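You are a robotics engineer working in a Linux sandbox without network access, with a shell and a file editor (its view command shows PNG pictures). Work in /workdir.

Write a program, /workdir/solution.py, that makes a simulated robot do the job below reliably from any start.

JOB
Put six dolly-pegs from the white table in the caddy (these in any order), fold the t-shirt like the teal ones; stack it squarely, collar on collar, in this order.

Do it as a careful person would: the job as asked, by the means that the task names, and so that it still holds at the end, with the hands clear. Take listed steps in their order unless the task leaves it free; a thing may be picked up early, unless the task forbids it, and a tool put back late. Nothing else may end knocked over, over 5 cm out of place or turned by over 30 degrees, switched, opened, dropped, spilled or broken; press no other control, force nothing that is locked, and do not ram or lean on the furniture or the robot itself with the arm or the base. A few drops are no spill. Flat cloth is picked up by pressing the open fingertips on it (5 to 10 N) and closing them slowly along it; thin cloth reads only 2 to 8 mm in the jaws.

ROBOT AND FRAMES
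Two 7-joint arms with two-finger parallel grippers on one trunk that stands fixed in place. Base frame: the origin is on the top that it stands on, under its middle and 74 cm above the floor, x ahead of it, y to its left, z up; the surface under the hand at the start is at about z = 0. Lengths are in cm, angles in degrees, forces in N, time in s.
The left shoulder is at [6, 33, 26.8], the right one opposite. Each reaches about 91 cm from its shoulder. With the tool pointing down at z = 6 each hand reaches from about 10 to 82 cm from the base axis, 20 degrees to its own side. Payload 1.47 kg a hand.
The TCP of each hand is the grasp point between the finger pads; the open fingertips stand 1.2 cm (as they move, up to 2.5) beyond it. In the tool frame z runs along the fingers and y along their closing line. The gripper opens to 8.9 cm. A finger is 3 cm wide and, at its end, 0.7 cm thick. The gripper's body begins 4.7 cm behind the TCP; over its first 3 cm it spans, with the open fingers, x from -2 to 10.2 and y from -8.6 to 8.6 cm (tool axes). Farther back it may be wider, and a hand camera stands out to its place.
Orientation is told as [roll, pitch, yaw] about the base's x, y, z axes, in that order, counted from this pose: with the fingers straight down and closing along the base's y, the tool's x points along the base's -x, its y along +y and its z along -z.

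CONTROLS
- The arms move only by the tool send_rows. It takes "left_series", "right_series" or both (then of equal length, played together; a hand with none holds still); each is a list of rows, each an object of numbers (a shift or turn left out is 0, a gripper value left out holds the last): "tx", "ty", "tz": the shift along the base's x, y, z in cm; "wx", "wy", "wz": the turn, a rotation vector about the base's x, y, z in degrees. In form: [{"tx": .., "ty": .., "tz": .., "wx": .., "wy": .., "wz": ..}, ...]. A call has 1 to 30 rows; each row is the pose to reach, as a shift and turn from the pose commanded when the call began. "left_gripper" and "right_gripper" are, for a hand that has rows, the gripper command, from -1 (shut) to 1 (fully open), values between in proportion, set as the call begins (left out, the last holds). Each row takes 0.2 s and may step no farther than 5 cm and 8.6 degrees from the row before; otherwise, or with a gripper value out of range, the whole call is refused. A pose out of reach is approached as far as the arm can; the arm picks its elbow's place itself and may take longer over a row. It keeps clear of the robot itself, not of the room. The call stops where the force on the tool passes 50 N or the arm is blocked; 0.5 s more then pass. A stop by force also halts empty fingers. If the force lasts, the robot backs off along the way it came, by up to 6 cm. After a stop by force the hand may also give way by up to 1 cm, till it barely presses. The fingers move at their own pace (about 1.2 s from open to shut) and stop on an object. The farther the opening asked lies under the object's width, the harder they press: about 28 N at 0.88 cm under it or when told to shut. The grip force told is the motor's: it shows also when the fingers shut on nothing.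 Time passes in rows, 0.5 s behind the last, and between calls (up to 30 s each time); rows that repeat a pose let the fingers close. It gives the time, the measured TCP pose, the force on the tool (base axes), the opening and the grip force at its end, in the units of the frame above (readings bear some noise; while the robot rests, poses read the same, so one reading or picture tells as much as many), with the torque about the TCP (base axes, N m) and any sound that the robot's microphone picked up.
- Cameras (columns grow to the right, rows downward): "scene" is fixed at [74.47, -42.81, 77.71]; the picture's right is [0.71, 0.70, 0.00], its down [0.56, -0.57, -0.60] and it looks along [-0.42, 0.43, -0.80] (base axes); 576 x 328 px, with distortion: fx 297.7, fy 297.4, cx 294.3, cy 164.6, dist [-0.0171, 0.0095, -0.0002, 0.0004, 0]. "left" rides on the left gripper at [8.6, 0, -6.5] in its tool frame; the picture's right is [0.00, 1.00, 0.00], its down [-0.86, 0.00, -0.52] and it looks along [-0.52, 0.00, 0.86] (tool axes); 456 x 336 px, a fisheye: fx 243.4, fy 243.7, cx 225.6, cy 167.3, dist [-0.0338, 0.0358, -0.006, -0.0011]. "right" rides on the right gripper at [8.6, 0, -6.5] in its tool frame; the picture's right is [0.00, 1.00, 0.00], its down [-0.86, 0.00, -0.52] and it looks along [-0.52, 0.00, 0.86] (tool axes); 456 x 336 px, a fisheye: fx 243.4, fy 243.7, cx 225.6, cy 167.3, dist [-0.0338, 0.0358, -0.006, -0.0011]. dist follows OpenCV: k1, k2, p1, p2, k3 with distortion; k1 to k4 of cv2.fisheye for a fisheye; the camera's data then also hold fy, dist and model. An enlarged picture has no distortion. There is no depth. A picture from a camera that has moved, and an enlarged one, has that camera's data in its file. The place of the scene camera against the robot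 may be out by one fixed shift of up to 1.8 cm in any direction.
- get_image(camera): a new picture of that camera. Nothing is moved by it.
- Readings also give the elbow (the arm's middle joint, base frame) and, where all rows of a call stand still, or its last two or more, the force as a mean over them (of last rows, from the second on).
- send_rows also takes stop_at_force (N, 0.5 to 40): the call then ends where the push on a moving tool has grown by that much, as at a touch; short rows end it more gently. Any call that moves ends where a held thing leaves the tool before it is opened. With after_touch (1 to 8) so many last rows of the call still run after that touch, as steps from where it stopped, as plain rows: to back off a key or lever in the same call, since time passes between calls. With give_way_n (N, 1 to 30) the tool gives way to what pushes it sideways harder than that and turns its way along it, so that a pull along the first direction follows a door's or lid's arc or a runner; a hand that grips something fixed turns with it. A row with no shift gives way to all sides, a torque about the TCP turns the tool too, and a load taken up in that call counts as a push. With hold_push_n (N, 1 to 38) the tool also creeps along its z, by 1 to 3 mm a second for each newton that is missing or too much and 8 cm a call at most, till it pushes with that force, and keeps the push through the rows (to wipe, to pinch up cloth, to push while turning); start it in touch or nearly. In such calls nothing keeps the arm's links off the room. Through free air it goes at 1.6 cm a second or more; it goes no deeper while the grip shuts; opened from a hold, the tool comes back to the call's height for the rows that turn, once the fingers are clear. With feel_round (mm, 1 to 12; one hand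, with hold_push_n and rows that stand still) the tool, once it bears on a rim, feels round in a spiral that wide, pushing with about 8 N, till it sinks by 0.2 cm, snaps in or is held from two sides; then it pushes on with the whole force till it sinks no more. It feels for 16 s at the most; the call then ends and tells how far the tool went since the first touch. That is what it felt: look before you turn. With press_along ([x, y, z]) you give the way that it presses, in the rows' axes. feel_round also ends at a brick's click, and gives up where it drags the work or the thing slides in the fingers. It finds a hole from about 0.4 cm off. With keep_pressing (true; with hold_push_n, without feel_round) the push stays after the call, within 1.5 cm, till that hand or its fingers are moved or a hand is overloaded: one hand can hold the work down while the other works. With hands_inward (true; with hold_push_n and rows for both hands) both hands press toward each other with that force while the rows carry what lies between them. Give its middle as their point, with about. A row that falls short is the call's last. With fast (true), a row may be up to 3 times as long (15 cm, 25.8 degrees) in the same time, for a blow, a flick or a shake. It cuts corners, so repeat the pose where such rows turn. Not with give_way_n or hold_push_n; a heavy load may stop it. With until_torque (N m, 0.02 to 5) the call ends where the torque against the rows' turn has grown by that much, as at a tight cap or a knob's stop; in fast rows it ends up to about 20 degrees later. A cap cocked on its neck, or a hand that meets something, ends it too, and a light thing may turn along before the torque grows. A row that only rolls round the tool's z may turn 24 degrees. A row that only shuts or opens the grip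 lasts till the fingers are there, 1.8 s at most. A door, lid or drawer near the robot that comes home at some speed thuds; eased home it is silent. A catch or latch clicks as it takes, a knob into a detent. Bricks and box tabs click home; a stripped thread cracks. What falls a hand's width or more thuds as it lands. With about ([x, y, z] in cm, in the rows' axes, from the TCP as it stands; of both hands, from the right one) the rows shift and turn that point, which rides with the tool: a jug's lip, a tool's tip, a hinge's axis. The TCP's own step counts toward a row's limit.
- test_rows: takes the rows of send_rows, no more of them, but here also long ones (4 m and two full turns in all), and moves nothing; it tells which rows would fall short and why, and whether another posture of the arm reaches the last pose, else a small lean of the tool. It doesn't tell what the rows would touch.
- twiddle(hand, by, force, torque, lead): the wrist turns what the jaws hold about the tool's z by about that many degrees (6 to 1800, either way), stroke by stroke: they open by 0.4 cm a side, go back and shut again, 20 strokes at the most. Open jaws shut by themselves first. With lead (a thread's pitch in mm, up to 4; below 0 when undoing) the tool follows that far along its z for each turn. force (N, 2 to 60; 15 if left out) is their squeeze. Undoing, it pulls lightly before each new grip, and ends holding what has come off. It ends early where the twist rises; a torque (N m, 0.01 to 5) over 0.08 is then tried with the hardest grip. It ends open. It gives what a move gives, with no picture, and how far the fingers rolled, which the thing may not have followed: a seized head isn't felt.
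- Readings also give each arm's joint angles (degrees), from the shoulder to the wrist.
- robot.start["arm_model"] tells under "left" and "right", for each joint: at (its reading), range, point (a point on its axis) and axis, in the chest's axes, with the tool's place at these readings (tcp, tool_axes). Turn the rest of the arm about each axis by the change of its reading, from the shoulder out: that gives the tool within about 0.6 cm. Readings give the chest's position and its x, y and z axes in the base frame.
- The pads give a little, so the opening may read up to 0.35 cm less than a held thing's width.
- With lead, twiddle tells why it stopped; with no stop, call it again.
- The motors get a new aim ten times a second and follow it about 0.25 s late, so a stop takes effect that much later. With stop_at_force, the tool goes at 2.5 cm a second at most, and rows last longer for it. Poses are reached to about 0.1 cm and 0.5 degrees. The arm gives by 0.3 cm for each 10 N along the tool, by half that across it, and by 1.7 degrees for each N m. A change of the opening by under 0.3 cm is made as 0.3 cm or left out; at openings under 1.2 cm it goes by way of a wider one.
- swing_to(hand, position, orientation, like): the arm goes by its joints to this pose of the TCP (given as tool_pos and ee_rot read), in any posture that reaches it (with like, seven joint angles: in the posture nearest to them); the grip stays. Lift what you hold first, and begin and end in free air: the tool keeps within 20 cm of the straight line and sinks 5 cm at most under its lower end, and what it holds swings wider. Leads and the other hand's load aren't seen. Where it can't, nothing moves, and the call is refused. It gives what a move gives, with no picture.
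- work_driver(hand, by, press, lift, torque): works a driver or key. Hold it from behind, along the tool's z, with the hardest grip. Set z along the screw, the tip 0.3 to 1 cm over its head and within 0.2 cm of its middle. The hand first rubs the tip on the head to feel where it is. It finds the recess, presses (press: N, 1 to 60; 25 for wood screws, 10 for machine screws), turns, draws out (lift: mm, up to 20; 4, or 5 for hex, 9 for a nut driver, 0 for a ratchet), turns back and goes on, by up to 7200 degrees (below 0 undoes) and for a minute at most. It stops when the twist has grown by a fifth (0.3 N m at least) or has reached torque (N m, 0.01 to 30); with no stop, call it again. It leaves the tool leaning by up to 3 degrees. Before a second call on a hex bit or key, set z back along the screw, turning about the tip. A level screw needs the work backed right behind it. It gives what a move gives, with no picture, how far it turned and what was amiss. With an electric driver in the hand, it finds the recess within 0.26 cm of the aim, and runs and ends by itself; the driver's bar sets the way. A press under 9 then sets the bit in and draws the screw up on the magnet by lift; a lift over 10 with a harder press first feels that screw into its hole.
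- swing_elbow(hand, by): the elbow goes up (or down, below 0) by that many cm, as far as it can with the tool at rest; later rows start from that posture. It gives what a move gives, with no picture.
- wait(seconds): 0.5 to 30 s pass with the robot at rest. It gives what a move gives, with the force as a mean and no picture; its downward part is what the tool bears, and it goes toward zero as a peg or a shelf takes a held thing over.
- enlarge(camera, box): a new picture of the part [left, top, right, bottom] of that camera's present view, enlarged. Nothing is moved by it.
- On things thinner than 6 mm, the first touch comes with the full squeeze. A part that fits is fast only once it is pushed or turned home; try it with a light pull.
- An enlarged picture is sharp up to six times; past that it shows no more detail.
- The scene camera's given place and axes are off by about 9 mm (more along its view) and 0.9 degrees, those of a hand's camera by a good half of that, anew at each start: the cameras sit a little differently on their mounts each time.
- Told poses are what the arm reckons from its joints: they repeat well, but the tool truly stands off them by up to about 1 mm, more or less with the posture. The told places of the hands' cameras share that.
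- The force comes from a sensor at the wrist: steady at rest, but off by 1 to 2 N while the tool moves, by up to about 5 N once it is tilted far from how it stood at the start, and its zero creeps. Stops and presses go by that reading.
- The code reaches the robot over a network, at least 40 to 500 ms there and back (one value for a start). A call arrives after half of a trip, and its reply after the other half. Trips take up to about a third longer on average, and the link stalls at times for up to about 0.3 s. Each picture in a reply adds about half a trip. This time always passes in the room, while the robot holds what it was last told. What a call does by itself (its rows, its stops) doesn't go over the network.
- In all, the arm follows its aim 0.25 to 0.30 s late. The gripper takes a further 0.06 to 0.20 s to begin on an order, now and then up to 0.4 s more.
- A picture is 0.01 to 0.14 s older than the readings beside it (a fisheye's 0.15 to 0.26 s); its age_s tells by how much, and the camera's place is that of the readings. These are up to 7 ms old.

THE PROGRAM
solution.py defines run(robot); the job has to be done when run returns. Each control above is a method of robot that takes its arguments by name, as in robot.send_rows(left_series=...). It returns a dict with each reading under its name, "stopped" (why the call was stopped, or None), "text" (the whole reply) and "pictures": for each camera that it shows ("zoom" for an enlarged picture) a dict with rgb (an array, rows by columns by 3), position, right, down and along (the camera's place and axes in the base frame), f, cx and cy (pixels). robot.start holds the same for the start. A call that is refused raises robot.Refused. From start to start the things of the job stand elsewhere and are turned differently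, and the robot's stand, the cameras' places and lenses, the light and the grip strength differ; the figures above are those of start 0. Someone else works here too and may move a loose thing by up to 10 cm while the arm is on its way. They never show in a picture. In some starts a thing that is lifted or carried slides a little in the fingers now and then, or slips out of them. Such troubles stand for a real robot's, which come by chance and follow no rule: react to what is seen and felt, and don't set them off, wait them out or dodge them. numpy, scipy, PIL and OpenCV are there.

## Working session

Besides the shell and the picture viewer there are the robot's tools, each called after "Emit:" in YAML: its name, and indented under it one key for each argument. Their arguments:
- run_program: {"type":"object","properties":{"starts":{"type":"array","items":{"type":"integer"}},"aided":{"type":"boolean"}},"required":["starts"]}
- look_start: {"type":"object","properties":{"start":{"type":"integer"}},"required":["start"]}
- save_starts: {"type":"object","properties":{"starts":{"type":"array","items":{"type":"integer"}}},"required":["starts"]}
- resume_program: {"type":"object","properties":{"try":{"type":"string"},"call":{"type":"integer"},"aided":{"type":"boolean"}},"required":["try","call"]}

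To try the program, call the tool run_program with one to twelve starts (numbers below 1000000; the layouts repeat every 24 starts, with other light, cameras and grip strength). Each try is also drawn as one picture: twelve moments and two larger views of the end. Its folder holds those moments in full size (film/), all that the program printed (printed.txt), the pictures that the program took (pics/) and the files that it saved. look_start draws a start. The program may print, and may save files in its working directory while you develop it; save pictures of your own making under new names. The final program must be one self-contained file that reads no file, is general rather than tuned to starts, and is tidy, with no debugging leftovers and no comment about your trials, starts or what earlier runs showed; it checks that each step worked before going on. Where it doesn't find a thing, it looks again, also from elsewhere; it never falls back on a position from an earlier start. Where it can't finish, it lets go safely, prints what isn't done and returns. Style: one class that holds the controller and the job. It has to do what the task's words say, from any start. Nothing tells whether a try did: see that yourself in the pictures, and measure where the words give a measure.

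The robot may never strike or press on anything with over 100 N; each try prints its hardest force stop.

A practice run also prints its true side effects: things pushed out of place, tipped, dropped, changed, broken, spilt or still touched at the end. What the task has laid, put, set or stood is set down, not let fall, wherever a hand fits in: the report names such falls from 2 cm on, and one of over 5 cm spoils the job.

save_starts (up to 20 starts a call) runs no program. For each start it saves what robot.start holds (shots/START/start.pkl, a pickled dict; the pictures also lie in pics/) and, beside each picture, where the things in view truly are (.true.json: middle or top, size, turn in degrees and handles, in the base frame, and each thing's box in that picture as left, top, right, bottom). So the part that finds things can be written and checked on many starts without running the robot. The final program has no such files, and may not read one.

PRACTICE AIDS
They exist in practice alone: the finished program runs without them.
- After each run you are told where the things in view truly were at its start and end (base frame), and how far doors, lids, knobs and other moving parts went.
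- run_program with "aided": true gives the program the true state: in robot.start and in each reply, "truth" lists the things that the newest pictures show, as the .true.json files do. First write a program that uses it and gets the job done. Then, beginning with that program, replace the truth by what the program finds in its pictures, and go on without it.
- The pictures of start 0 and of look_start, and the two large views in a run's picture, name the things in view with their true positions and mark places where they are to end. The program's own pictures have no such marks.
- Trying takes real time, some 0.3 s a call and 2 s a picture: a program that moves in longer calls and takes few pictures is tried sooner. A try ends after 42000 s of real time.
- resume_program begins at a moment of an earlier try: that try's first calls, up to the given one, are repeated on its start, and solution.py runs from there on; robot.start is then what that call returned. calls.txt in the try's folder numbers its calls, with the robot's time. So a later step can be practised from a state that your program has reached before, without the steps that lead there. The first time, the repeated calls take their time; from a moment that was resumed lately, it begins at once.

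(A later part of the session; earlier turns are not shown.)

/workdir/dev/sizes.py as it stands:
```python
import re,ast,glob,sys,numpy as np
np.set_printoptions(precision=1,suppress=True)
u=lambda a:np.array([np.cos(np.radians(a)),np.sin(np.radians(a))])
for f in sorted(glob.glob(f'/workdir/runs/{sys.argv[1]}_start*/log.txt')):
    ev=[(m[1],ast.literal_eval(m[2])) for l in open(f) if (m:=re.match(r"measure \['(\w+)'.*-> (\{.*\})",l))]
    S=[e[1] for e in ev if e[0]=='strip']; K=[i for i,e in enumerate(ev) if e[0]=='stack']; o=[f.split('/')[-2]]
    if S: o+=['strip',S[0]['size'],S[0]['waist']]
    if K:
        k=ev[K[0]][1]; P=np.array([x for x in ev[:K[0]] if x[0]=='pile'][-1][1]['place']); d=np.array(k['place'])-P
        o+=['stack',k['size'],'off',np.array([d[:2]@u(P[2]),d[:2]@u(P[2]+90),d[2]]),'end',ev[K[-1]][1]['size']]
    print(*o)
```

Emit:
run_program:
  starts: [74,75,77,78,79,81,83,85,89,90,91,93]

```text
start 74: the program ran to its end; ended at 445 s after 242 calls; force stops 0; side effects: none; picture: runs/031_start74/film.png
truly, at the start (base frame, cm): dolly-peg middle [52.5, 1.1, 0.8], turned 5.0 degrees; caddy top [39.7, -10.0, 0.4], turned 96.0 degrees; dolly-peg middle [59.4, -29.0, 0.8], turned -96.0 degrees; dolly-peg middle [21.6, -20.9, 0.8], turned -63.0 degrees; dolly-peg middle [56.1, -24.4, 0.8], turned 93.0 degrees; dolly-peg middle [18.6, -28.1, 0.8], turned -129.0 degrees; dolly-peg middle [53.9, -8.0, 0.8], turned -106.0 degrees; small orange t-shirt middle [40.4, 24.0, 0.2], its own corners (two of the hem, then the upper outer ends) [[63.5, 7.3, 0.2], [63.6, 40.6, 0.2], [28.9, 49.2, 0.3], [28.9, -1.2, 0.3]], the middle of its top edge [20.1, 24.0, 0.2], 100% lying open; caddy middle [39.7, -10.0, 2.5], turned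 96.0 degrees
truly, at the end (base frame, cm): dolly-peg middle [39.6, -10.3, 1.2], turned 96.0 degrees; caddy top [39.7, -10.0, 0.4], turned 96.0 degrees; dolly-peg middle [39.4, -6.9, 1.2], turned -84.0 degrees; dolly-peg middle [39.9, -13.1, 1.2], turned 97.0 degrees; dolly-peg middle [39.4, -10.2, 2.8], turned -174.0 degrees; dolly-peg middle [36.7, -10.5, 2.8], turned -174.0 degrees; dolly-peg middle [42.7, -9.8, 2.8], turned -175.0 degrees; small orange t-shirt middle [44.8, 62.7, 5.4], its own corners (two of the hem, then the upper outer ends) [[36.4, 59.3, 5.1], [35.0, 64.3, 4.8], [41.1, 58.4, 5.3], [38.5, 67.3, 5.8]], the middle of its top edge [33.6, 61.1, 4.3], 27% lying open; folded teal t-shirt middle [43.3, 62.2, 3.1], turned 96.0 degrees; folded teal t-shirt middle [42.4, 60.4, 1.0], turned 96.0 degrees

start 75: the program ran to its end; ended at 459 s after 230 calls; force stops 0; side effects: none; picture: runs/031_start75/film.png
truly, at the start (base frame, cm): dolly-peg middle [8.3, -23.1, 0.8], turned -136.0 degrees; caddy top [24.9, -8.3, 0.4], turned 170.0 degrees; dolly-peg middle [53.5, -20.6, 0.8], turned -109.0 degrees; dolly-peg middle [45.9, -2.8, 0.8], turned 120.0 degrees; dolly-peg middle [43.3, -24.4, 0.8], turned -82.0 degrees; dolly-peg middle [33.2, -32.9, 0.8], turned 170.0 degrees; dolly-peg middle [55.8, -30.5, 0.8], turned -104.0 degrees; small orange t-shirt middle [45.4, 24.0, 0.2], its own corners (two of the hem, then the upper outer ends) [[68.5, 7.3, 0.2], [68.5, 40.6, 0.2], [33.9, 49.2, 0.3], [33.9, -1.2, 0.3]], the middle of its top edge [25.1, 24.0, 0.2], 100% lying open; caddy middle [24.9, -8.3, 2.5], turned 170.0 degrees
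truly, at the end (base frame, cm): caddy top [24.9, -8.3, 0.4], turned 170.0 degrees; dolly-peg middle [21.9, -7.6, 1.2], turned -12.0 degrees; dolly-peg middle [27.9, -9.0, 1.2], turned -10.0 degrees; dolly-peg middle [24.8, -8.8, 2.8], turned -100.0 degrees; dolly-peg middle [24.5, -11.4, 2.8], turned -100.0 degrees; dolly-peg middle [25.6, -5.5, 2.8], turned -100.0 degrees; small orange t-shirt middle [48.9, 64.4, 5.4], its own corners (two of the hem, then the upper outer ends) [[42.2, 57.6, 5.3], [39.5, 61.9, 5.0], [44.7, 61.6, 4.6], [41.3, 65.5, 5.6]], the middle of its top edge [39.0, 58.6, 4.3], 27% lying open; folded teal t-shirt middle [48.0, 63.3, 3.1], turned 121.0 degrees; folded teal t-shirt middle [48.0, 62.0, 1.0], turned 122.0 degrees

start 77: the program ran to its end; ended at 467 s after 231 calls; force stops 0; side effects: none; picture: runs/031_start77/film.png
truly, at the start (base frame, cm): dolly-peg middle [10.7, 1.3, 0.8], turned 99.0 degrees; caddy top [43.7, -31.2, 0.4], turned 162.0 degrees; dolly-peg middle [47.8, -8.4, 0.8], turned -87.0 degrees; dolly-peg middle [39.3, -15.9, 0.8], turned 91.0 degrees; dolly-peg middle [50.6, -13.9, 0.8], turned 123.0 degrees; dolly-peg middle [57.4, -23.5, 0.8], turned 168.0 degrees; dolly-peg middle [19.2, -23.8, 0.8], turned 147.0 degrees; small orange t-shirt middle [40.4, 24.0, 0.2], its own corners (two of the hem, then the upper outer ends) [[63.5, 7.3, 0.2], [63.6, 40.6, 0.2], [28.9, 49.2, 0.3], [28.9, -1.2, 0.3]], the middle of its top edge [20.1, 24.0, 0.2], 100% lying open; caddy middle [43.7, -31.2, 2.5], turned 162.0 degrees
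truly, at the end (base frame, cm): caddy top [43.7, -31.2, 0.4], turned 162.0 degrees; dolly-peg middle [41.0, -30.4, 1.2], turned -17.0 degrees; dolly-peg middle [46.6, -32.3, 1.2], turned -18.0 degrees; dolly-peg middle [43.8, -31.6, 2.8], turned -107.0 degrees; dolly-peg middle [42.8, -34.1, 2.8], turned 72.0 degrees; dolly-peg middle [44.8, -28.4, 2.8], turned -107.0 degrees; small orange t-shirt middle [50.1, 62.7, 5.5], its own corners (two of the hem, then the upper outer ends) [[43.1, 56.3, 4.8], [40.7, 60.7, 4.9], [48.3, 57.1, 5.1], [43.4, 66.3, 6.1]], the middle of its top edge [39.9, 57.2, 4.3], 26% lying open; folded teal t-shirt middle [49.1, 61.8, 3.1], turned 114.0 degrees; folded teal t-shirt middle [48.8, 60.5, 1.0], turned 116.0 degrees; caddy middle [43.7, -31.2, 2.5], turned 162.0 degrees

start 78: the program ran to its end; ended at 510 s after 362 calls; force stops 0; side effects: none; picture: runs/031_start78/film.png
truly, at the start (base frame, cm): dolly-peg middle [46.3, -32.3, 0.8], turned -93.0 degrees; caddy top [25.1, -29.2, 0.4], turned 94.0 degrees; dolly-peg middle [54.6, -13.1, 0.8], turned -83.0 degrees; dolly-peg middle [22.9, -14.5, 0.8], turned -42.0 degrees; dolly-peg middle [48.3, -23.2, 0.8], turned -134.0 degrees; dolly-peg middle [16.6, -6.0, 0.8], turned 41.0 degrees; dolly-peg middle [10.1, -18.5, 0.8], turned -45.0 degrees; small orange t-shirt middle [38.4, 24.0, 0.2], its own corners (two of the hem, then the upper outer ends) [[61.1, 6.8, 0.2], [62.0, 40.0, 0.2], [27.6, 49.5, 0.3], [26.3, -0.9, 0.3]], the middle of its top edge [18.1, 24.5, 0.2], 100% lying open; caddy middle [25.1, -29.2, 2.5], turned 94.0 degrees
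truly, at the end (base frame, cm): dolly-peg middle [25.2, -29.2, 1.2], turned 94.0 degrees; caddy top [25.1, -29.2, 0.4], turned 94.0 degrees; dolly-peg middle [24.9, -26.4, 1.2], turned 93.0 degrees; dolly-peg middle [25.6, -32.4, 1.2], turned 94.0 degrees; dolly-peg middle [24.8, -29.3, 2.8], turned -26.0 degrees; dolly-peg middle [22.4, -27.9, 2.8], turned -26.0 degrees; dolly-peg middle [27.9, -30.7, 2.8], turned -26.0 degrees; small orange t-shirt middle [37.7, 60.9, 5.5], its own corners (two of the hem, then the upper outer ends) [[28.1, 58.6, 4.9], [30.5, 66.3, 4.9], [31.6, 58.1, 5.4], [34.6, 67.3, 6.3]], the middle of its top edge [26.2, 62.1, 4.3], 28% lying open; folded teal t-shirt middle [36.6, 61.2, 3.1], turned 75.0 degrees; folded teal t-shirt middle [35.8, 61.9, 1.0], turned 74.0 degrees; caddy middle [25.1, -29.2, 2.5], turned 94.0 degrees

start 79: the program ran to its end; ended at 496 s after 259 calls; force stops 0; side effects: none; picture: runs/031_start79/film.png
truly, at the start (base frame, cm): dolly-peg middle [52.8, -26.7, 0.8], turned 98.0 degrees; caddy top [14.7, -16.0, 0.4], turned 62.0 degrees; dolly-peg middle [63.3, -31.2, 0.8], turned 105.0 degrees; dolly-peg middle [29.1, -9.2, 0.8], turned -52.0 degrees; dolly-peg middle [46.3, -17.8, 0.8], turned 76.0 degrees; dolly-peg middle [67.2, -6.2, 0.8], turned -166.0 degrees; dolly-peg middle [59.7, -11.7, 0.8], turned -161.0 degrees; small orange t-shirt middle [45.5, 22.8, 0.2], its own corners (two of the hem, then the upper outer ends) [[68.3, 5.6, 0.2], [69.0, 38.9, 0.2], [34.6, 48.3, 0.3], [33.4, -2.2, 0.3]], the middle of its top edge [25.2, 23.3, 0.2], 100% lying open; caddy middle [14.7, -16.0, 2.5], turned 62.0 degrees
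truly, at the end (base frame, cm): dolly-peg middle [17.0, -17.4, 1.2], turned 151.0 degrees; dolly-peg middle [15.1, -16.1, 2.8], turned -151.0 degrees; dolly-peg middle [12.1, -18.0, 2.8], turned 32.0 degrees; dolly-peg middle [17.5, -14.5, 2.8], turned -149.0 degrees; small orange t-shirt middle [34.8, 66.3, 5.7], its own corners (two of the hem, then the upper outer ends) [[27.8, 61.4, 5.2], [25.3, 67.5, 5.0], [30.4, 62.5, 5.9], [28.7, 71.2, 6.6]], the middle of its top edge [23.9, 63.8, 4.3], 26% lying open; folded teal t-shirt middle [33.6, 65.7, 3.1], turned 101.0 degrees; folded teal t-shirt middle [32.8, 63.7, 1.0], turned 103.0 degrees

start 81: the program ran to its end; ended at 591 s after 321 calls; force stops 1, the hardest at 50 N; side effects: none; picture: runs/031_start81/film.png
truly, at the start (base frame, cm): dolly-peg middle [45.1, -24.7, 0.8], turned 153.0 degrees; caddy top [20.0, -21.4, 0.4], turned -16.0 degrees; dolly-peg middle [33.7, -35.4, 0.8], turned -171.0 degrees; dolly-peg middle [70.9, 8.0, 0.8], turned 11.0 degrees; dolly-peg middle [64.2, -26.4, 0.8], turned 5.0 degrees; dolly-peg middle [66.7, -8.2, 0.8], turned -107.0 degrees; dolly-peg middle [44.3, -39.2, 0.8], turned -127.0 degrees; small orange t-shirt middle [39.1, 19.3, 0.2], its own corners (two of the hem, then the upper outer ends) [[61.4, 1.6, 0.2], [63.0, 34.8, 0.2], [28.9, 45.1, 0.3], [26.4, -5.3, 0.3]], the middle of its top edge [18.8, 20.3, 0.2], 100% lying open; caddy middle [20.0, -21.4, 2.5], turned -16.0 degrees
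truly, at the end (base frame, cm): dolly-peg middle [19.6, -21.4, 1.2], turned 81.0 degrees; caddy top [19.9, -21.4, 0.4], turned -16.0 degrees; dolly-peg middle [17.1, -20.5, 1.2], turned 86.0 degrees; dolly-peg middle [22.9, -22.4, 1.2], turned -16.0 degrees; dolly-peg middle [21.0, -18.8, 2.8], turned 73.0 degrees; dolly-peg middle [19.8, -21.9, 2.8], turned 73.0 degrees; dolly-peg middle [27.2, -15.2, 3.8], turned -107.0 degrees; small orange t-shirt middle [53.6, 62.4, 5.5], its own corners (two of the hem, then the upper outer ends) [[47.3, 55.4, 5.7], [44.0, 59.9, 4.8], [50.3, 57.4, 5.3], [46.7, 65.3, 5.7]], the middle of its top edge [43.8, 56.3, 4.3], 26% lying open; folded teal t-shirt middle [52.6, 61.4, 3.1], turned 120.0 degrees; folded teal t-shirt middle [52.3, 60.7, 1.0], turned 120.0 degrees
Not done: stowing the pegs (a peg could not be set down).

start 83: the program ran to its end; ended at 445 s after 250 calls; force stops 0; side effects: none; picture: runs/031_start83/film.png
truly, at the start (base frame, cm): dolly-peg middle [15.0, -19.3, 0.8], turned -9.0 degrees; caddy top [33.0, -22.1, 0.4], turned 93.0 degrees; dolly-peg middle [42.8, -10.3, 0.8], turned 83.0 degrees; dolly-peg middle [55.2, -7.6, 0.8], turned -45.0 degrees; dolly-peg middle [57.7, -24.8, 0.8], turned -136.0 degrees; dolly-peg middle [47.6, -22.6, 0.8], turned 42.0 degrees; dolly-peg middle [29.4, -38.5, 0.8], turned 15.0 degrees; small orange t-shirt middle [45.4, 19.0, 0.2], its own corners (two of the hem, then the upper outer ends) [[68.5, 2.3, 0.2], [68.6, 35.6, 0.2], [33.9, 44.2, 0.3], [33.9, -6.2, 0.3]], the middle of its top edge [25.1, 19.0, 0.2], 100% lying open; caddy middle [33.0, -22.1, 2.5], turned 93.0 degrees
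truly, at the end (base frame, cm): dolly-peg middle [32.6, -22.5, 1.2], turned -88.0 degrees; caddy top [33.0, -22.1, 0.4], turned 93.0 degrees; dolly-peg middle [33.1, -19.1, 1.2], turned -87.0 degrees; dolly-peg middle [32.9, -25.3, 1.2], turned -87.0 degrees; dolly-peg middle [33.1, -22.3, 2.8], turned -28.0 degrees; dolly-peg middle [30.1, -20.7, 2.8], turned -28.0 degrees; dolly-peg middle [35.7, -23.5, 2.8], turned 153.0 degrees; small orange t-shirt middle [43.1, 62.8, 5.4], its own corners (two of the hem, then the upper outer ends) [[34.1, 62.4, 5.3], [34.6, 68.8, 5.1], [37.3, 62.0, 4.9], [38.8, 69.1, 6.6]], the middle of its top edge [31.8, 63.9, 4.3], 28% lying open; folded teal t-shirt middle [41.9, 62.8, 3.1], turned 79.0 degrees; folded teal t-shirt middle [40.9, 63.5, 1.0], turned 81.0 degrees

start 85: the program ran to its end; ended at 480 s after 273 calls; force stops 0; side effects: none; picture: runs/031_start85/film.png
truly, at the start (base frame, cm): dolly-peg middle [22.4, -40.3, 0.8], turned -70.0 degrees; caddy top [34.1, -24.3, 0.4], turned -91.0 degrees; dolly-peg middle [62.5, -32.0, 0.8], turned 86.0 degrees; dolly-peg middle [50.2, -20.2, 0.8], turned 148.0 degrees; dolly-peg middle [20.5, -17.0, 0.8], turned -126.0 degrees; dolly-peg middle [54.2, -32.2, 0.8], turned 163.0 degrees; dolly-peg middle [48.5, -12.1, 0.8], turned -63.0 degrees; small orange t-shirt middle [44.3, 19.0, 0.2], its own corners (two of the hem, then the upper outer ends) [[68.0, 3.2, 0.2], [66.8, 36.4, 0.2], [31.9, 43.8, 0.3], [33.7, -6.7, 0.3]], the middle of its top edge [24.0, 18.2, 0.2], 100% lying open; caddy middle [34.1, -24.3, 2.5], turned -91.0 degrees
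truly, at the end (base frame, cm): dolly-peg middle [33.8, -24.2, 2.8], turned -150.0 degrees; caddy top [34.0, -24.3, 0.4], turned -91.0 degrees; dolly-peg middle [34.1, -24.1, 1.2], turned 89.0 degrees; dolly-peg middle [33.8, -27.4, 1.2], turned 89.0 degrees; dolly-peg middle [34.7, -21.4, 1.2], turned -91.0 degrees; dolly-peg middle [36.4, -26.1, 2.8], turned 148.0 degrees; dolly-peg middle [31.5, -22.8, 2.8], turned -31.0 degrees; small orange t-shirt middle [55.9, 62.2, 5.5], its own corners (two of the hem, then the upper outer ends) [[46.5, 60.9, 5.4], [48.5, 66.9, 4.7], [48.6, 60.9, 4.9], [52.8, 69.6, 6.2]], the middle of its top edge [44.4, 63.7, 4.3], 27% lying open; folded teal t-shirt middle [54.9, 62.1, 3.1], turned 75.0 degrees; folded teal t-shirt middle [53.6, 61.6, 1.0], turned 78.0 degrees; caddy middle [34.0, -24.3, 2.5], turned -91.0 degrees

start 89: the program ran to its end; ended at 412 s after 258 calls; force stops 0; side effects: none; picture: runs/031_start89/film.png
truly, at the start (base frame, cm): dolly-peg middle [48.1, -42.3, 0.8], turned 134.0 degrees; caddy top [8.9, -57.4, 0.4], turned 55.0 degrees; dolly-peg middle [33.9, -60.4, 0.8], turned -143.0 degrees; dolly-peg middle [37.1, -48.6, 0.8], turned -134.0 degrees; dolly-peg middle [21.7, -58.9, 0.8], turned 180.0 degrees; dolly-peg middle [45.3, -60.6, 0.8], turned 41.0 degrees; dolly-peg middle [25.1, -46.5, 0.8], turned 157.0 degrees; small orange t-shirt middle [29.0, -6.2, 0.2], its own corners (two of the hem, then the upper outer ends) [[52.0, -23.1, 0.2], [52.3, 10.2, 0.2], [17.8, 19.2, 0.3], [17.3, -31.3, 0.3]], the middle of its top edge [8.7, -6.0, 0.2], 100% lying open; caddy middle [8.9, -57.4, 2.5], turned 55.0 degrees
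truly, at the end (base frame, cm): caddy top [8.9, -57.5, 0.4], turned 55.0 degrees; dolly-peg middle [7.1, -60.1, 1.2], turned -124.0 degrees; dolly-peg middle [10.8, -55.1, 1.2], turned 55.0 degrees; dolly-peg middle [9.1, -57.8, 2.8], turned 145.0 degrees; dolly-peg middle [11.4, -59.4, 2.8], turned 145.0 degrees; dolly-peg middle [6.4, -55.8, 2.8], turned 145.0 degrees; small orange t-shirt middle [39.0, 33.9, 5.7], its own corners (two of the hem, then the upper outer ends) [[29.6, 34.8, 4.5], [34.5, 38.9, 5.7], [32.0, 30.4, 6.5], [35.7, 38.4, 6.0]], the middle of its top edge [28.5, 37.9, 4.3], 27% lying open; folded teal t-shirt middle [37.9, 34.4, 3.1], turned 63.0 degrees; folded teal t-shirt middle [37.1, 34.0, 1.0], turned 60.0 degrees; caddy middle [8.9, -57.5, 2.5], turned 55.0 degrees

start 90: the program ran to its end; ended at 427 s after 239 calls; force stops 0; side effects: none; picture: runs/031_start90/film.png
truly, at the start (base frame, cm): dolly-peg middle [62.0, -45.2, 0.8], turned 65.0 degrees; caddy top [9.2, -15.4, 0.4], turned -159.0 degrees; dolly-peg middle [42.7, -21.3, 0.8], turned -50.0 degrees; dolly-peg middle [46.6, -28.8, 0.8], turned 96.0 degrees; dolly-peg middle [47.5, -37.9, 0.8], turned 111.0 degrees; dolly-peg middle [58.9, -26.4, 0.8], turned -165.0 degrees; dolly-peg middle [61.6, -36.2, 0.8], turned 74.0 degrees; small orange t-shirt middle [39.2, 11.4, 0.2], its own corners (two of the hem, then the upper outer ends) [[62.2, -5.5, 0.2], [62.5, 27.8, 0.2], [27.9, 36.7, 0.3], [27.5, -13.7, 0.3]], the middle of its top edge [18.9, 11.6, 0.2], 100% lying open
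truly, at the end (base frame, cm): dolly-peg middle [9.1, -15.5, 1.2], turned -70.0 degrees; caddy top [9.2, -15.4, 0.4], turned -159.0 degrees; dolly-peg middle [8.2, -12.9, 1.2], turned 111.0 degrees; dolly-peg middle [10.5, -18.2, 1.2], turned -68.0 degrees; dolly-peg middle [9.5, -15.7, 2.8], turned -159.0 degrees; dolly-peg middle [6.3, -16.7, 2.8], turned 21.0 degrees; dolly-peg middle [11.9, -14.3, 2.8], turned -158.0 degrees; small orange t-shirt middle [52.2, 51.8, 5.5], its own corners (two of the hem, then the upper outer ends) [[43.8, 46.3, 5.4], [41.7, 53.1, 4.7], [47.7, 48.2, 5.3], [46.5, 56.2, 5.6]], the middle of its top edge [41.0, 48.6, 4.3], 27% lying open; folded teal t-shirt middle [50.9, 50.9, 3.1], turned 101.0 degrees; folded teal t-shirt middle [50.1, 48.9, 1.0], turned 101.0 degrees

start 91: the program ran to its end; ended at 463 s after 257 calls; force stops 0; side effects: none; picture: runs/031_start91/film.png
truly, at the start (base frame, cm): dolly-peg middle [46.5, -21.4, 0.8], turned -13.0 degrees; caddy top [3.1, -14.3, 0.4], turned 175.0 degrees; dolly-peg middle [59.1, -26.2, 0.8], turned -172.0 degrees; dolly-peg middle [47.8, -31.0, 0.8], turned 26.0 degrees; dolly-peg middle [19.3, -36.3, 0.8], turned -76.0 degrees; dolly-peg middle [34.2, -23.7, 0.8], turned 57.0 degrees; dolly-peg middle [19.0, -11.3, 0.8], turned 57.0 degrees; small orange t-shirt middle [38.7, 20.5, 0.2], its own corners (two of the hem, then the upper outer ends) [[58.7, 0.2, 0.2], [64.3, 33.0, 0.2], [31.6, 47.3, 0.3], [23.2, -2.4, 0.2]], the middle of its top edge [18.7, 23.9, 0.2], 100% lying open
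truly, at the end (base frame, cm): caddy top [3.1, -14.3, 0.4], turned 175.0 degrees; dolly-peg middle [-0.1, -13.8, 1.2], turned -6.0 degrees; dolly-peg middle [6.3, -14.6, 1.2], turned 174.0 degrees; dolly-peg middle [3.0, -14.3, 2.8], turned -127.0 degrees; dolly-peg middle [1.2, -16.8, 2.8], turned 53.0 degrees; dolly-peg middle [4.9, -11.7, 2.8], turned 54.0 degrees; small orange t-shirt middle [28.8, 64.6, 5.5], its own corners (two of the hem, then the upper outer ends) [[21.7, 57.2, 4.8], [19.0, 63.4, 4.9], [25.7, 58.1, 5.5], [22.2, 68.8, 6.6]], the middle of its top edge [18.5, 60.0, 4.3], 27% lying open; folded teal t-shirt middle [27.9, 63.4, 3.1], turned 114.0 degrees; folded teal t-shirt middle [27.9, 61.8, 1.0], turned 111.0 degrees

start 93: the program ran to its end; ended at 39 s after 24 calls; force stops 0; side effects: none; picture: runs/031_start93/film.png
truly, at the start (base frame, cm): dolly-peg middle [41.3, -52.0, 0.8], turned 40.0 degrees; caddy top [33.3, -38.5, 0.4], turned 101.0 degrees; dolly-peg middle [-0.1, -51.0, 0.8], turned -63.0 degrees; dolly-peg middle [19.8, -61.7, 0.8], turned 40.0 degrees; dolly-peg middle [5.4, -64.2, 0.8], turned -4.0 degrees; dolly-peg middle [50.3, -55.3, 0.8], turned -89.0 degrees; dolly-peg middle [22.6, -54.1, 0.8], turned -73.0 degrees; small orange t-shirt middle [30.4, -6.0, 0.2], its own corners (two of the hem, then the upper outer ends) [[53.5, -22.7, 0.2], [53.5, 10.6, 0.2], [18.9, 19.2, 0.3], [18.9, -31.2, 0.3]], the middle of its top edge [10.1, -6.0, 0.2], 100% lying open; caddy middle [33.3, -38.5, 2.5], turned 101.0 degrees
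truly, at the end (base frame, cm): dolly-peg middle [41.3, -52.0, 0.8], turned 40.0 degrees; caddy top [33.3, -38.5, 0.4], turned 101.0 degrees; dolly-peg middle [-0.1, -51.0, 0.8], turned -63.0 degrees; dolly-peg middle [19.8, -61.7, 0.8], turned 40.0 degrees; dolly-peg middle [5.4, -64.2, 0.8], turned -4.0 degrees; dolly-peg middle [50.3, -55.3, 0.8], turned -89.0 degrees; dolly-peg middle [22.6, -54.1, 0.8], turned -73.0 degrees; small orange t-shirt middle [30.4, -6.0, 0.2], its own corners (two of the hem, then the upper outer ends) [[53.5, -22.7, 0.2], [53.5, 10.6, 0.2], [18.9, 19.2, 0.3], [18.9, -31.2, 0.3]], the middle of its top edge [10.1, -6.0, 0.2], 100% lying open; folded teal t-shirt middle [31.5, 37.5, 3.1], turned 77.0 degrees; caddy middle [33.3, -38.5, 2.5], turned 101.0 degrees; folded teal t-shirt middle [30.5, 37.6, 1.0], turned 75.0 degrees
Not done: stowing the pegs, folding and stacking the shirt (the shirt could not be seen).
```

```bash
cd /workdir; python3 dev/sizes.py 031;  python3 dev/neat.py 031 74 75 77 78 79 81 83 85 89 90 91 93
```

```text
031_start74 strip [44.32, 17.52] 17.45 stack [22.88, 19.28] off [0.4 0.2 0.4] end [23.09, 19.4]
031_start75 strip [44.19, 17.05] 16.56 stack [22.39, 18.71] off [ 0.3 -0.4 -3.2] end [22.74, 18.65]
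031_start77 strip [43.89, 16.42] 16.13 stack [22.57, 17.81] off [0.1 0.2 3.2] end [22.94, 17.81]
031_start78 strip [44.08, 16.91] 16.58 stack [23.19, 19.34] off [0.3 0.2 6.3] end [23.67, 19.33]
031_start79 strip [43.87, 17.15] 16.61 stack [22.37, 18.68] off [0.4 0.2 1.4] end [22.76, 18.67]
031_start81 strip [44.04, 16.69] 16.21 stack [22.57, 18.11] off [0.3 0.1 0.5] end [22.73, 18.08]
031_start83 strip [43.65, 17.42] 17.33 stack [22.65, 19.35] off [0.1 0.1 2.9] end [22.97, 19.43]
031_start85 strip [44.01, 16.83] 16.32 stack [22.98, 18.73] off [-0.3  0.1  2.3] end [23.32, 18.88]
031_start89 strip [43.83, 17.45] 17.04 stack [22.73, 18.29] off [ 0.1 -0.2  2.4] end [22.73, 18.29]
031_start90 strip [44.17, 16.72] 16.49 stack [22.66, 18.3] off [0.2 0.2 1.3] end [22.83, 18.38]
031_start91 strip [43.89, 16.96] 16.46 stack [22.68, 18.11] off [0.2 0.6 0.6] end [22.99, 18.34]
031_start93Traceback (most recent call last):
  File "/workdir/dev/neat.py", line 23, in <module>
    npic=max(e[2] for e in ev); tot=int([l for l in open(d+'/log.txt') if l.startswith('  pic')][-1].split()[2]); F=lambda n:fs[n-tot-1]
ValueError: max() iterable argument is empty
```

View /tmp/o.png

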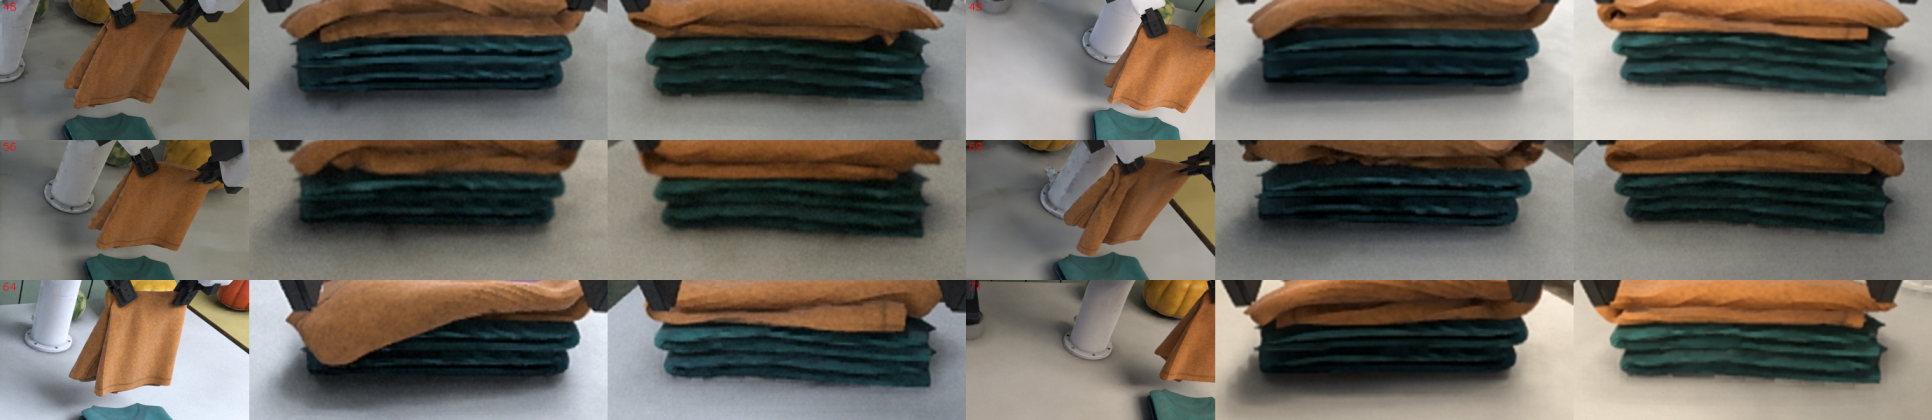

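```bash
cd /workdir; ls; ls src dev runs | head -150; wc -l src/*; cat runs/031_start93/log.txt | head -50; ls runs/031_start93 runs/031_start93/pics
```

```text
__pycache__
dev
pics
runs
shots
solution.py
src
start0
dev:
base.py
base2.py
cad.py
cam.py
e1.py
e13.py
e2.py
e3.py
e4.py
e5.py
e6.py
e7.py
ed.py
fl.py
fl2.py
flap.py
grips.sh
kin.py
lay.py
log.py
m1.py
mk.sh
mk2.sh
mkx.py
neat.py
ov.py
pick.py
sheet.py
side.py
sizes.py
src_021
src_022
src_031
sv.py
t3.py
t4.py
t5.py
var.py
var2.py
var3.py
why.py
x1.py
x2.py
x3.py
xs.sh

runs:
003_start11
004_start11
005_start10
006_start10
006_start15
006_start6
007_start10
007_start15
007_start16
007_start20
007_start5
007_start6
008_start0
008_start10
008_start11
008_start15
008_start16
008_start20
008_start5
008_start6
009_start0
009_start10
009_start11
009_start15
009_start16
009_start20
009_start22
009_start4
009_start5
009_start6
009_start7
009_start9
010_start0
010_start1
010_start12
010_start13
010_start17
010_start2
010_start21
010_start3
010_start4
010_start5
010_start6
010_start8
011_start0
011_start12
011_start14
011_start17
011_start19
011_start21
011_start3
011_start4
011_start5
011_start7
011_start8
011_start9
012_start0
013_start1
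013_start11
013_start16
013_start4
013_start6
013_start8
014_start6
015_start0
015_start12
015_start13
015_start17
015_start18
015_start2
015_start21
015_start22
015_start23
015_start3
015_start6
015_start9
016_start3
017_start1
017_start11
017_start13
017_start15
017_start16
017_start20
017_start23
017_start3
017_start4
017_start6
017_start7
017_start8
018_start0
018_start11
018_start13
018_start15
018_start16
018_start20
018_start22
018_start23
018_start3
018_start4
018_start6
018_start8
019_start0
  169 src/1_head.py
  156 src/2_arm.py
  251 src/3_eye.py
  149 src/4_pegs.py
  308 src/5_cloth.py
   43 src/6_main.py
 1076 total
  swing right [ 35.1 -57.4  28.  140.    0.    0. ] ok [-39. -19.  -0. 124.  -0.  76.   0.] 
  swing left [ 43.1   1.9  34.9 140.   17.    0. ] ok [ 39. -14.   0. 113.   0.  64.  -0.] 
  pic left 1
search ['print', 'left'] -> {'area': 37.51, 'whole': 0.0, 'centre': [32.82, 86.07]} 
  swing left [ 27.5  87.7   9.9 163.2  17.    0. ] ok [ -74.   29.   -1.   96.   21.   57. -104.] 
  pic left 2
  swing left [ 25.3  70.1  30.9 173.2  17.    0. ] ok [-70. -16.  -2. 118.  17.  75. -83.] 
  pic left 3
  swing left [ 15.3  88.7  30.9 243.2  17.    0. ] ok [-77.   3.  -6. 102.   7.  60. -22.] 
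  pic left 4
  swing left [ 37.8  77.3   9.9 243.2  17.    0. ] ok [-56.  12.   2. 127.  -8.  25.  16.] 
  pic left 5
  swing left [ 34.8  79.4   9.9 323.2  17.    0. ] ok [-49.  21.  -3. 108. -20.  53. 104.] 
  pic left 6
  swing left [ 40.7  84.4  30.7 313.2  18.9   0. ] ok [-46.  28.  -3.  64. -17.  86.  86.] 
  pic left 7
  swing left [ 28.6  82.6  48.7 180.   18.9   0. ] ok [-78.  24.   5.  41.  17. 109. -67.] 
  pic left 8
  swing left [ 28.7  82.6  44.8 180.   19.    0. ] ok [-78.  15.   4.  61.  17.  98. -70.] 
  pic left 9
  swing left [ 27.4  82.9  39.4 140.   15.3   0. ] ok [ -76.   26.    2.   50.   14.  109. -110.] 
  pic left 10
  swing left [ 31.5  82.5  50.1 220.   17.    0. ] ok [-61.  15.  -7.  52.  10.  98. -25.] 
  pic left 11
PRINT Not done: stowing the pegs, folding and stacking the shirt (the shirt could not be seen).
  swing left [ 35.1  57.4  28.  220.    0.    0. ] ok [-39. -19.  -1. 124.  -0.  76.   0.] 
runs/031_start93:
calls.txt
film
film.png
log.txt
pics
printed.txt
solution.py

runs/031_start93/pics:
000_left.json
000_left.png
000_right.json
000_right.png
000_scene.json
000_scene.png
004_left.json
004_left.png
006_left.json
006_left.png
009_left.json
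009_left.png
011_left.json
011_left.png
013_left.json
013_left.png
016_left.json
016_left.png
018_left.json
018_left.png
021_left.json
021_left.png
023_left.json
023_left.png
025_left.json
025_left.png
028_left.json
028_left.png
```

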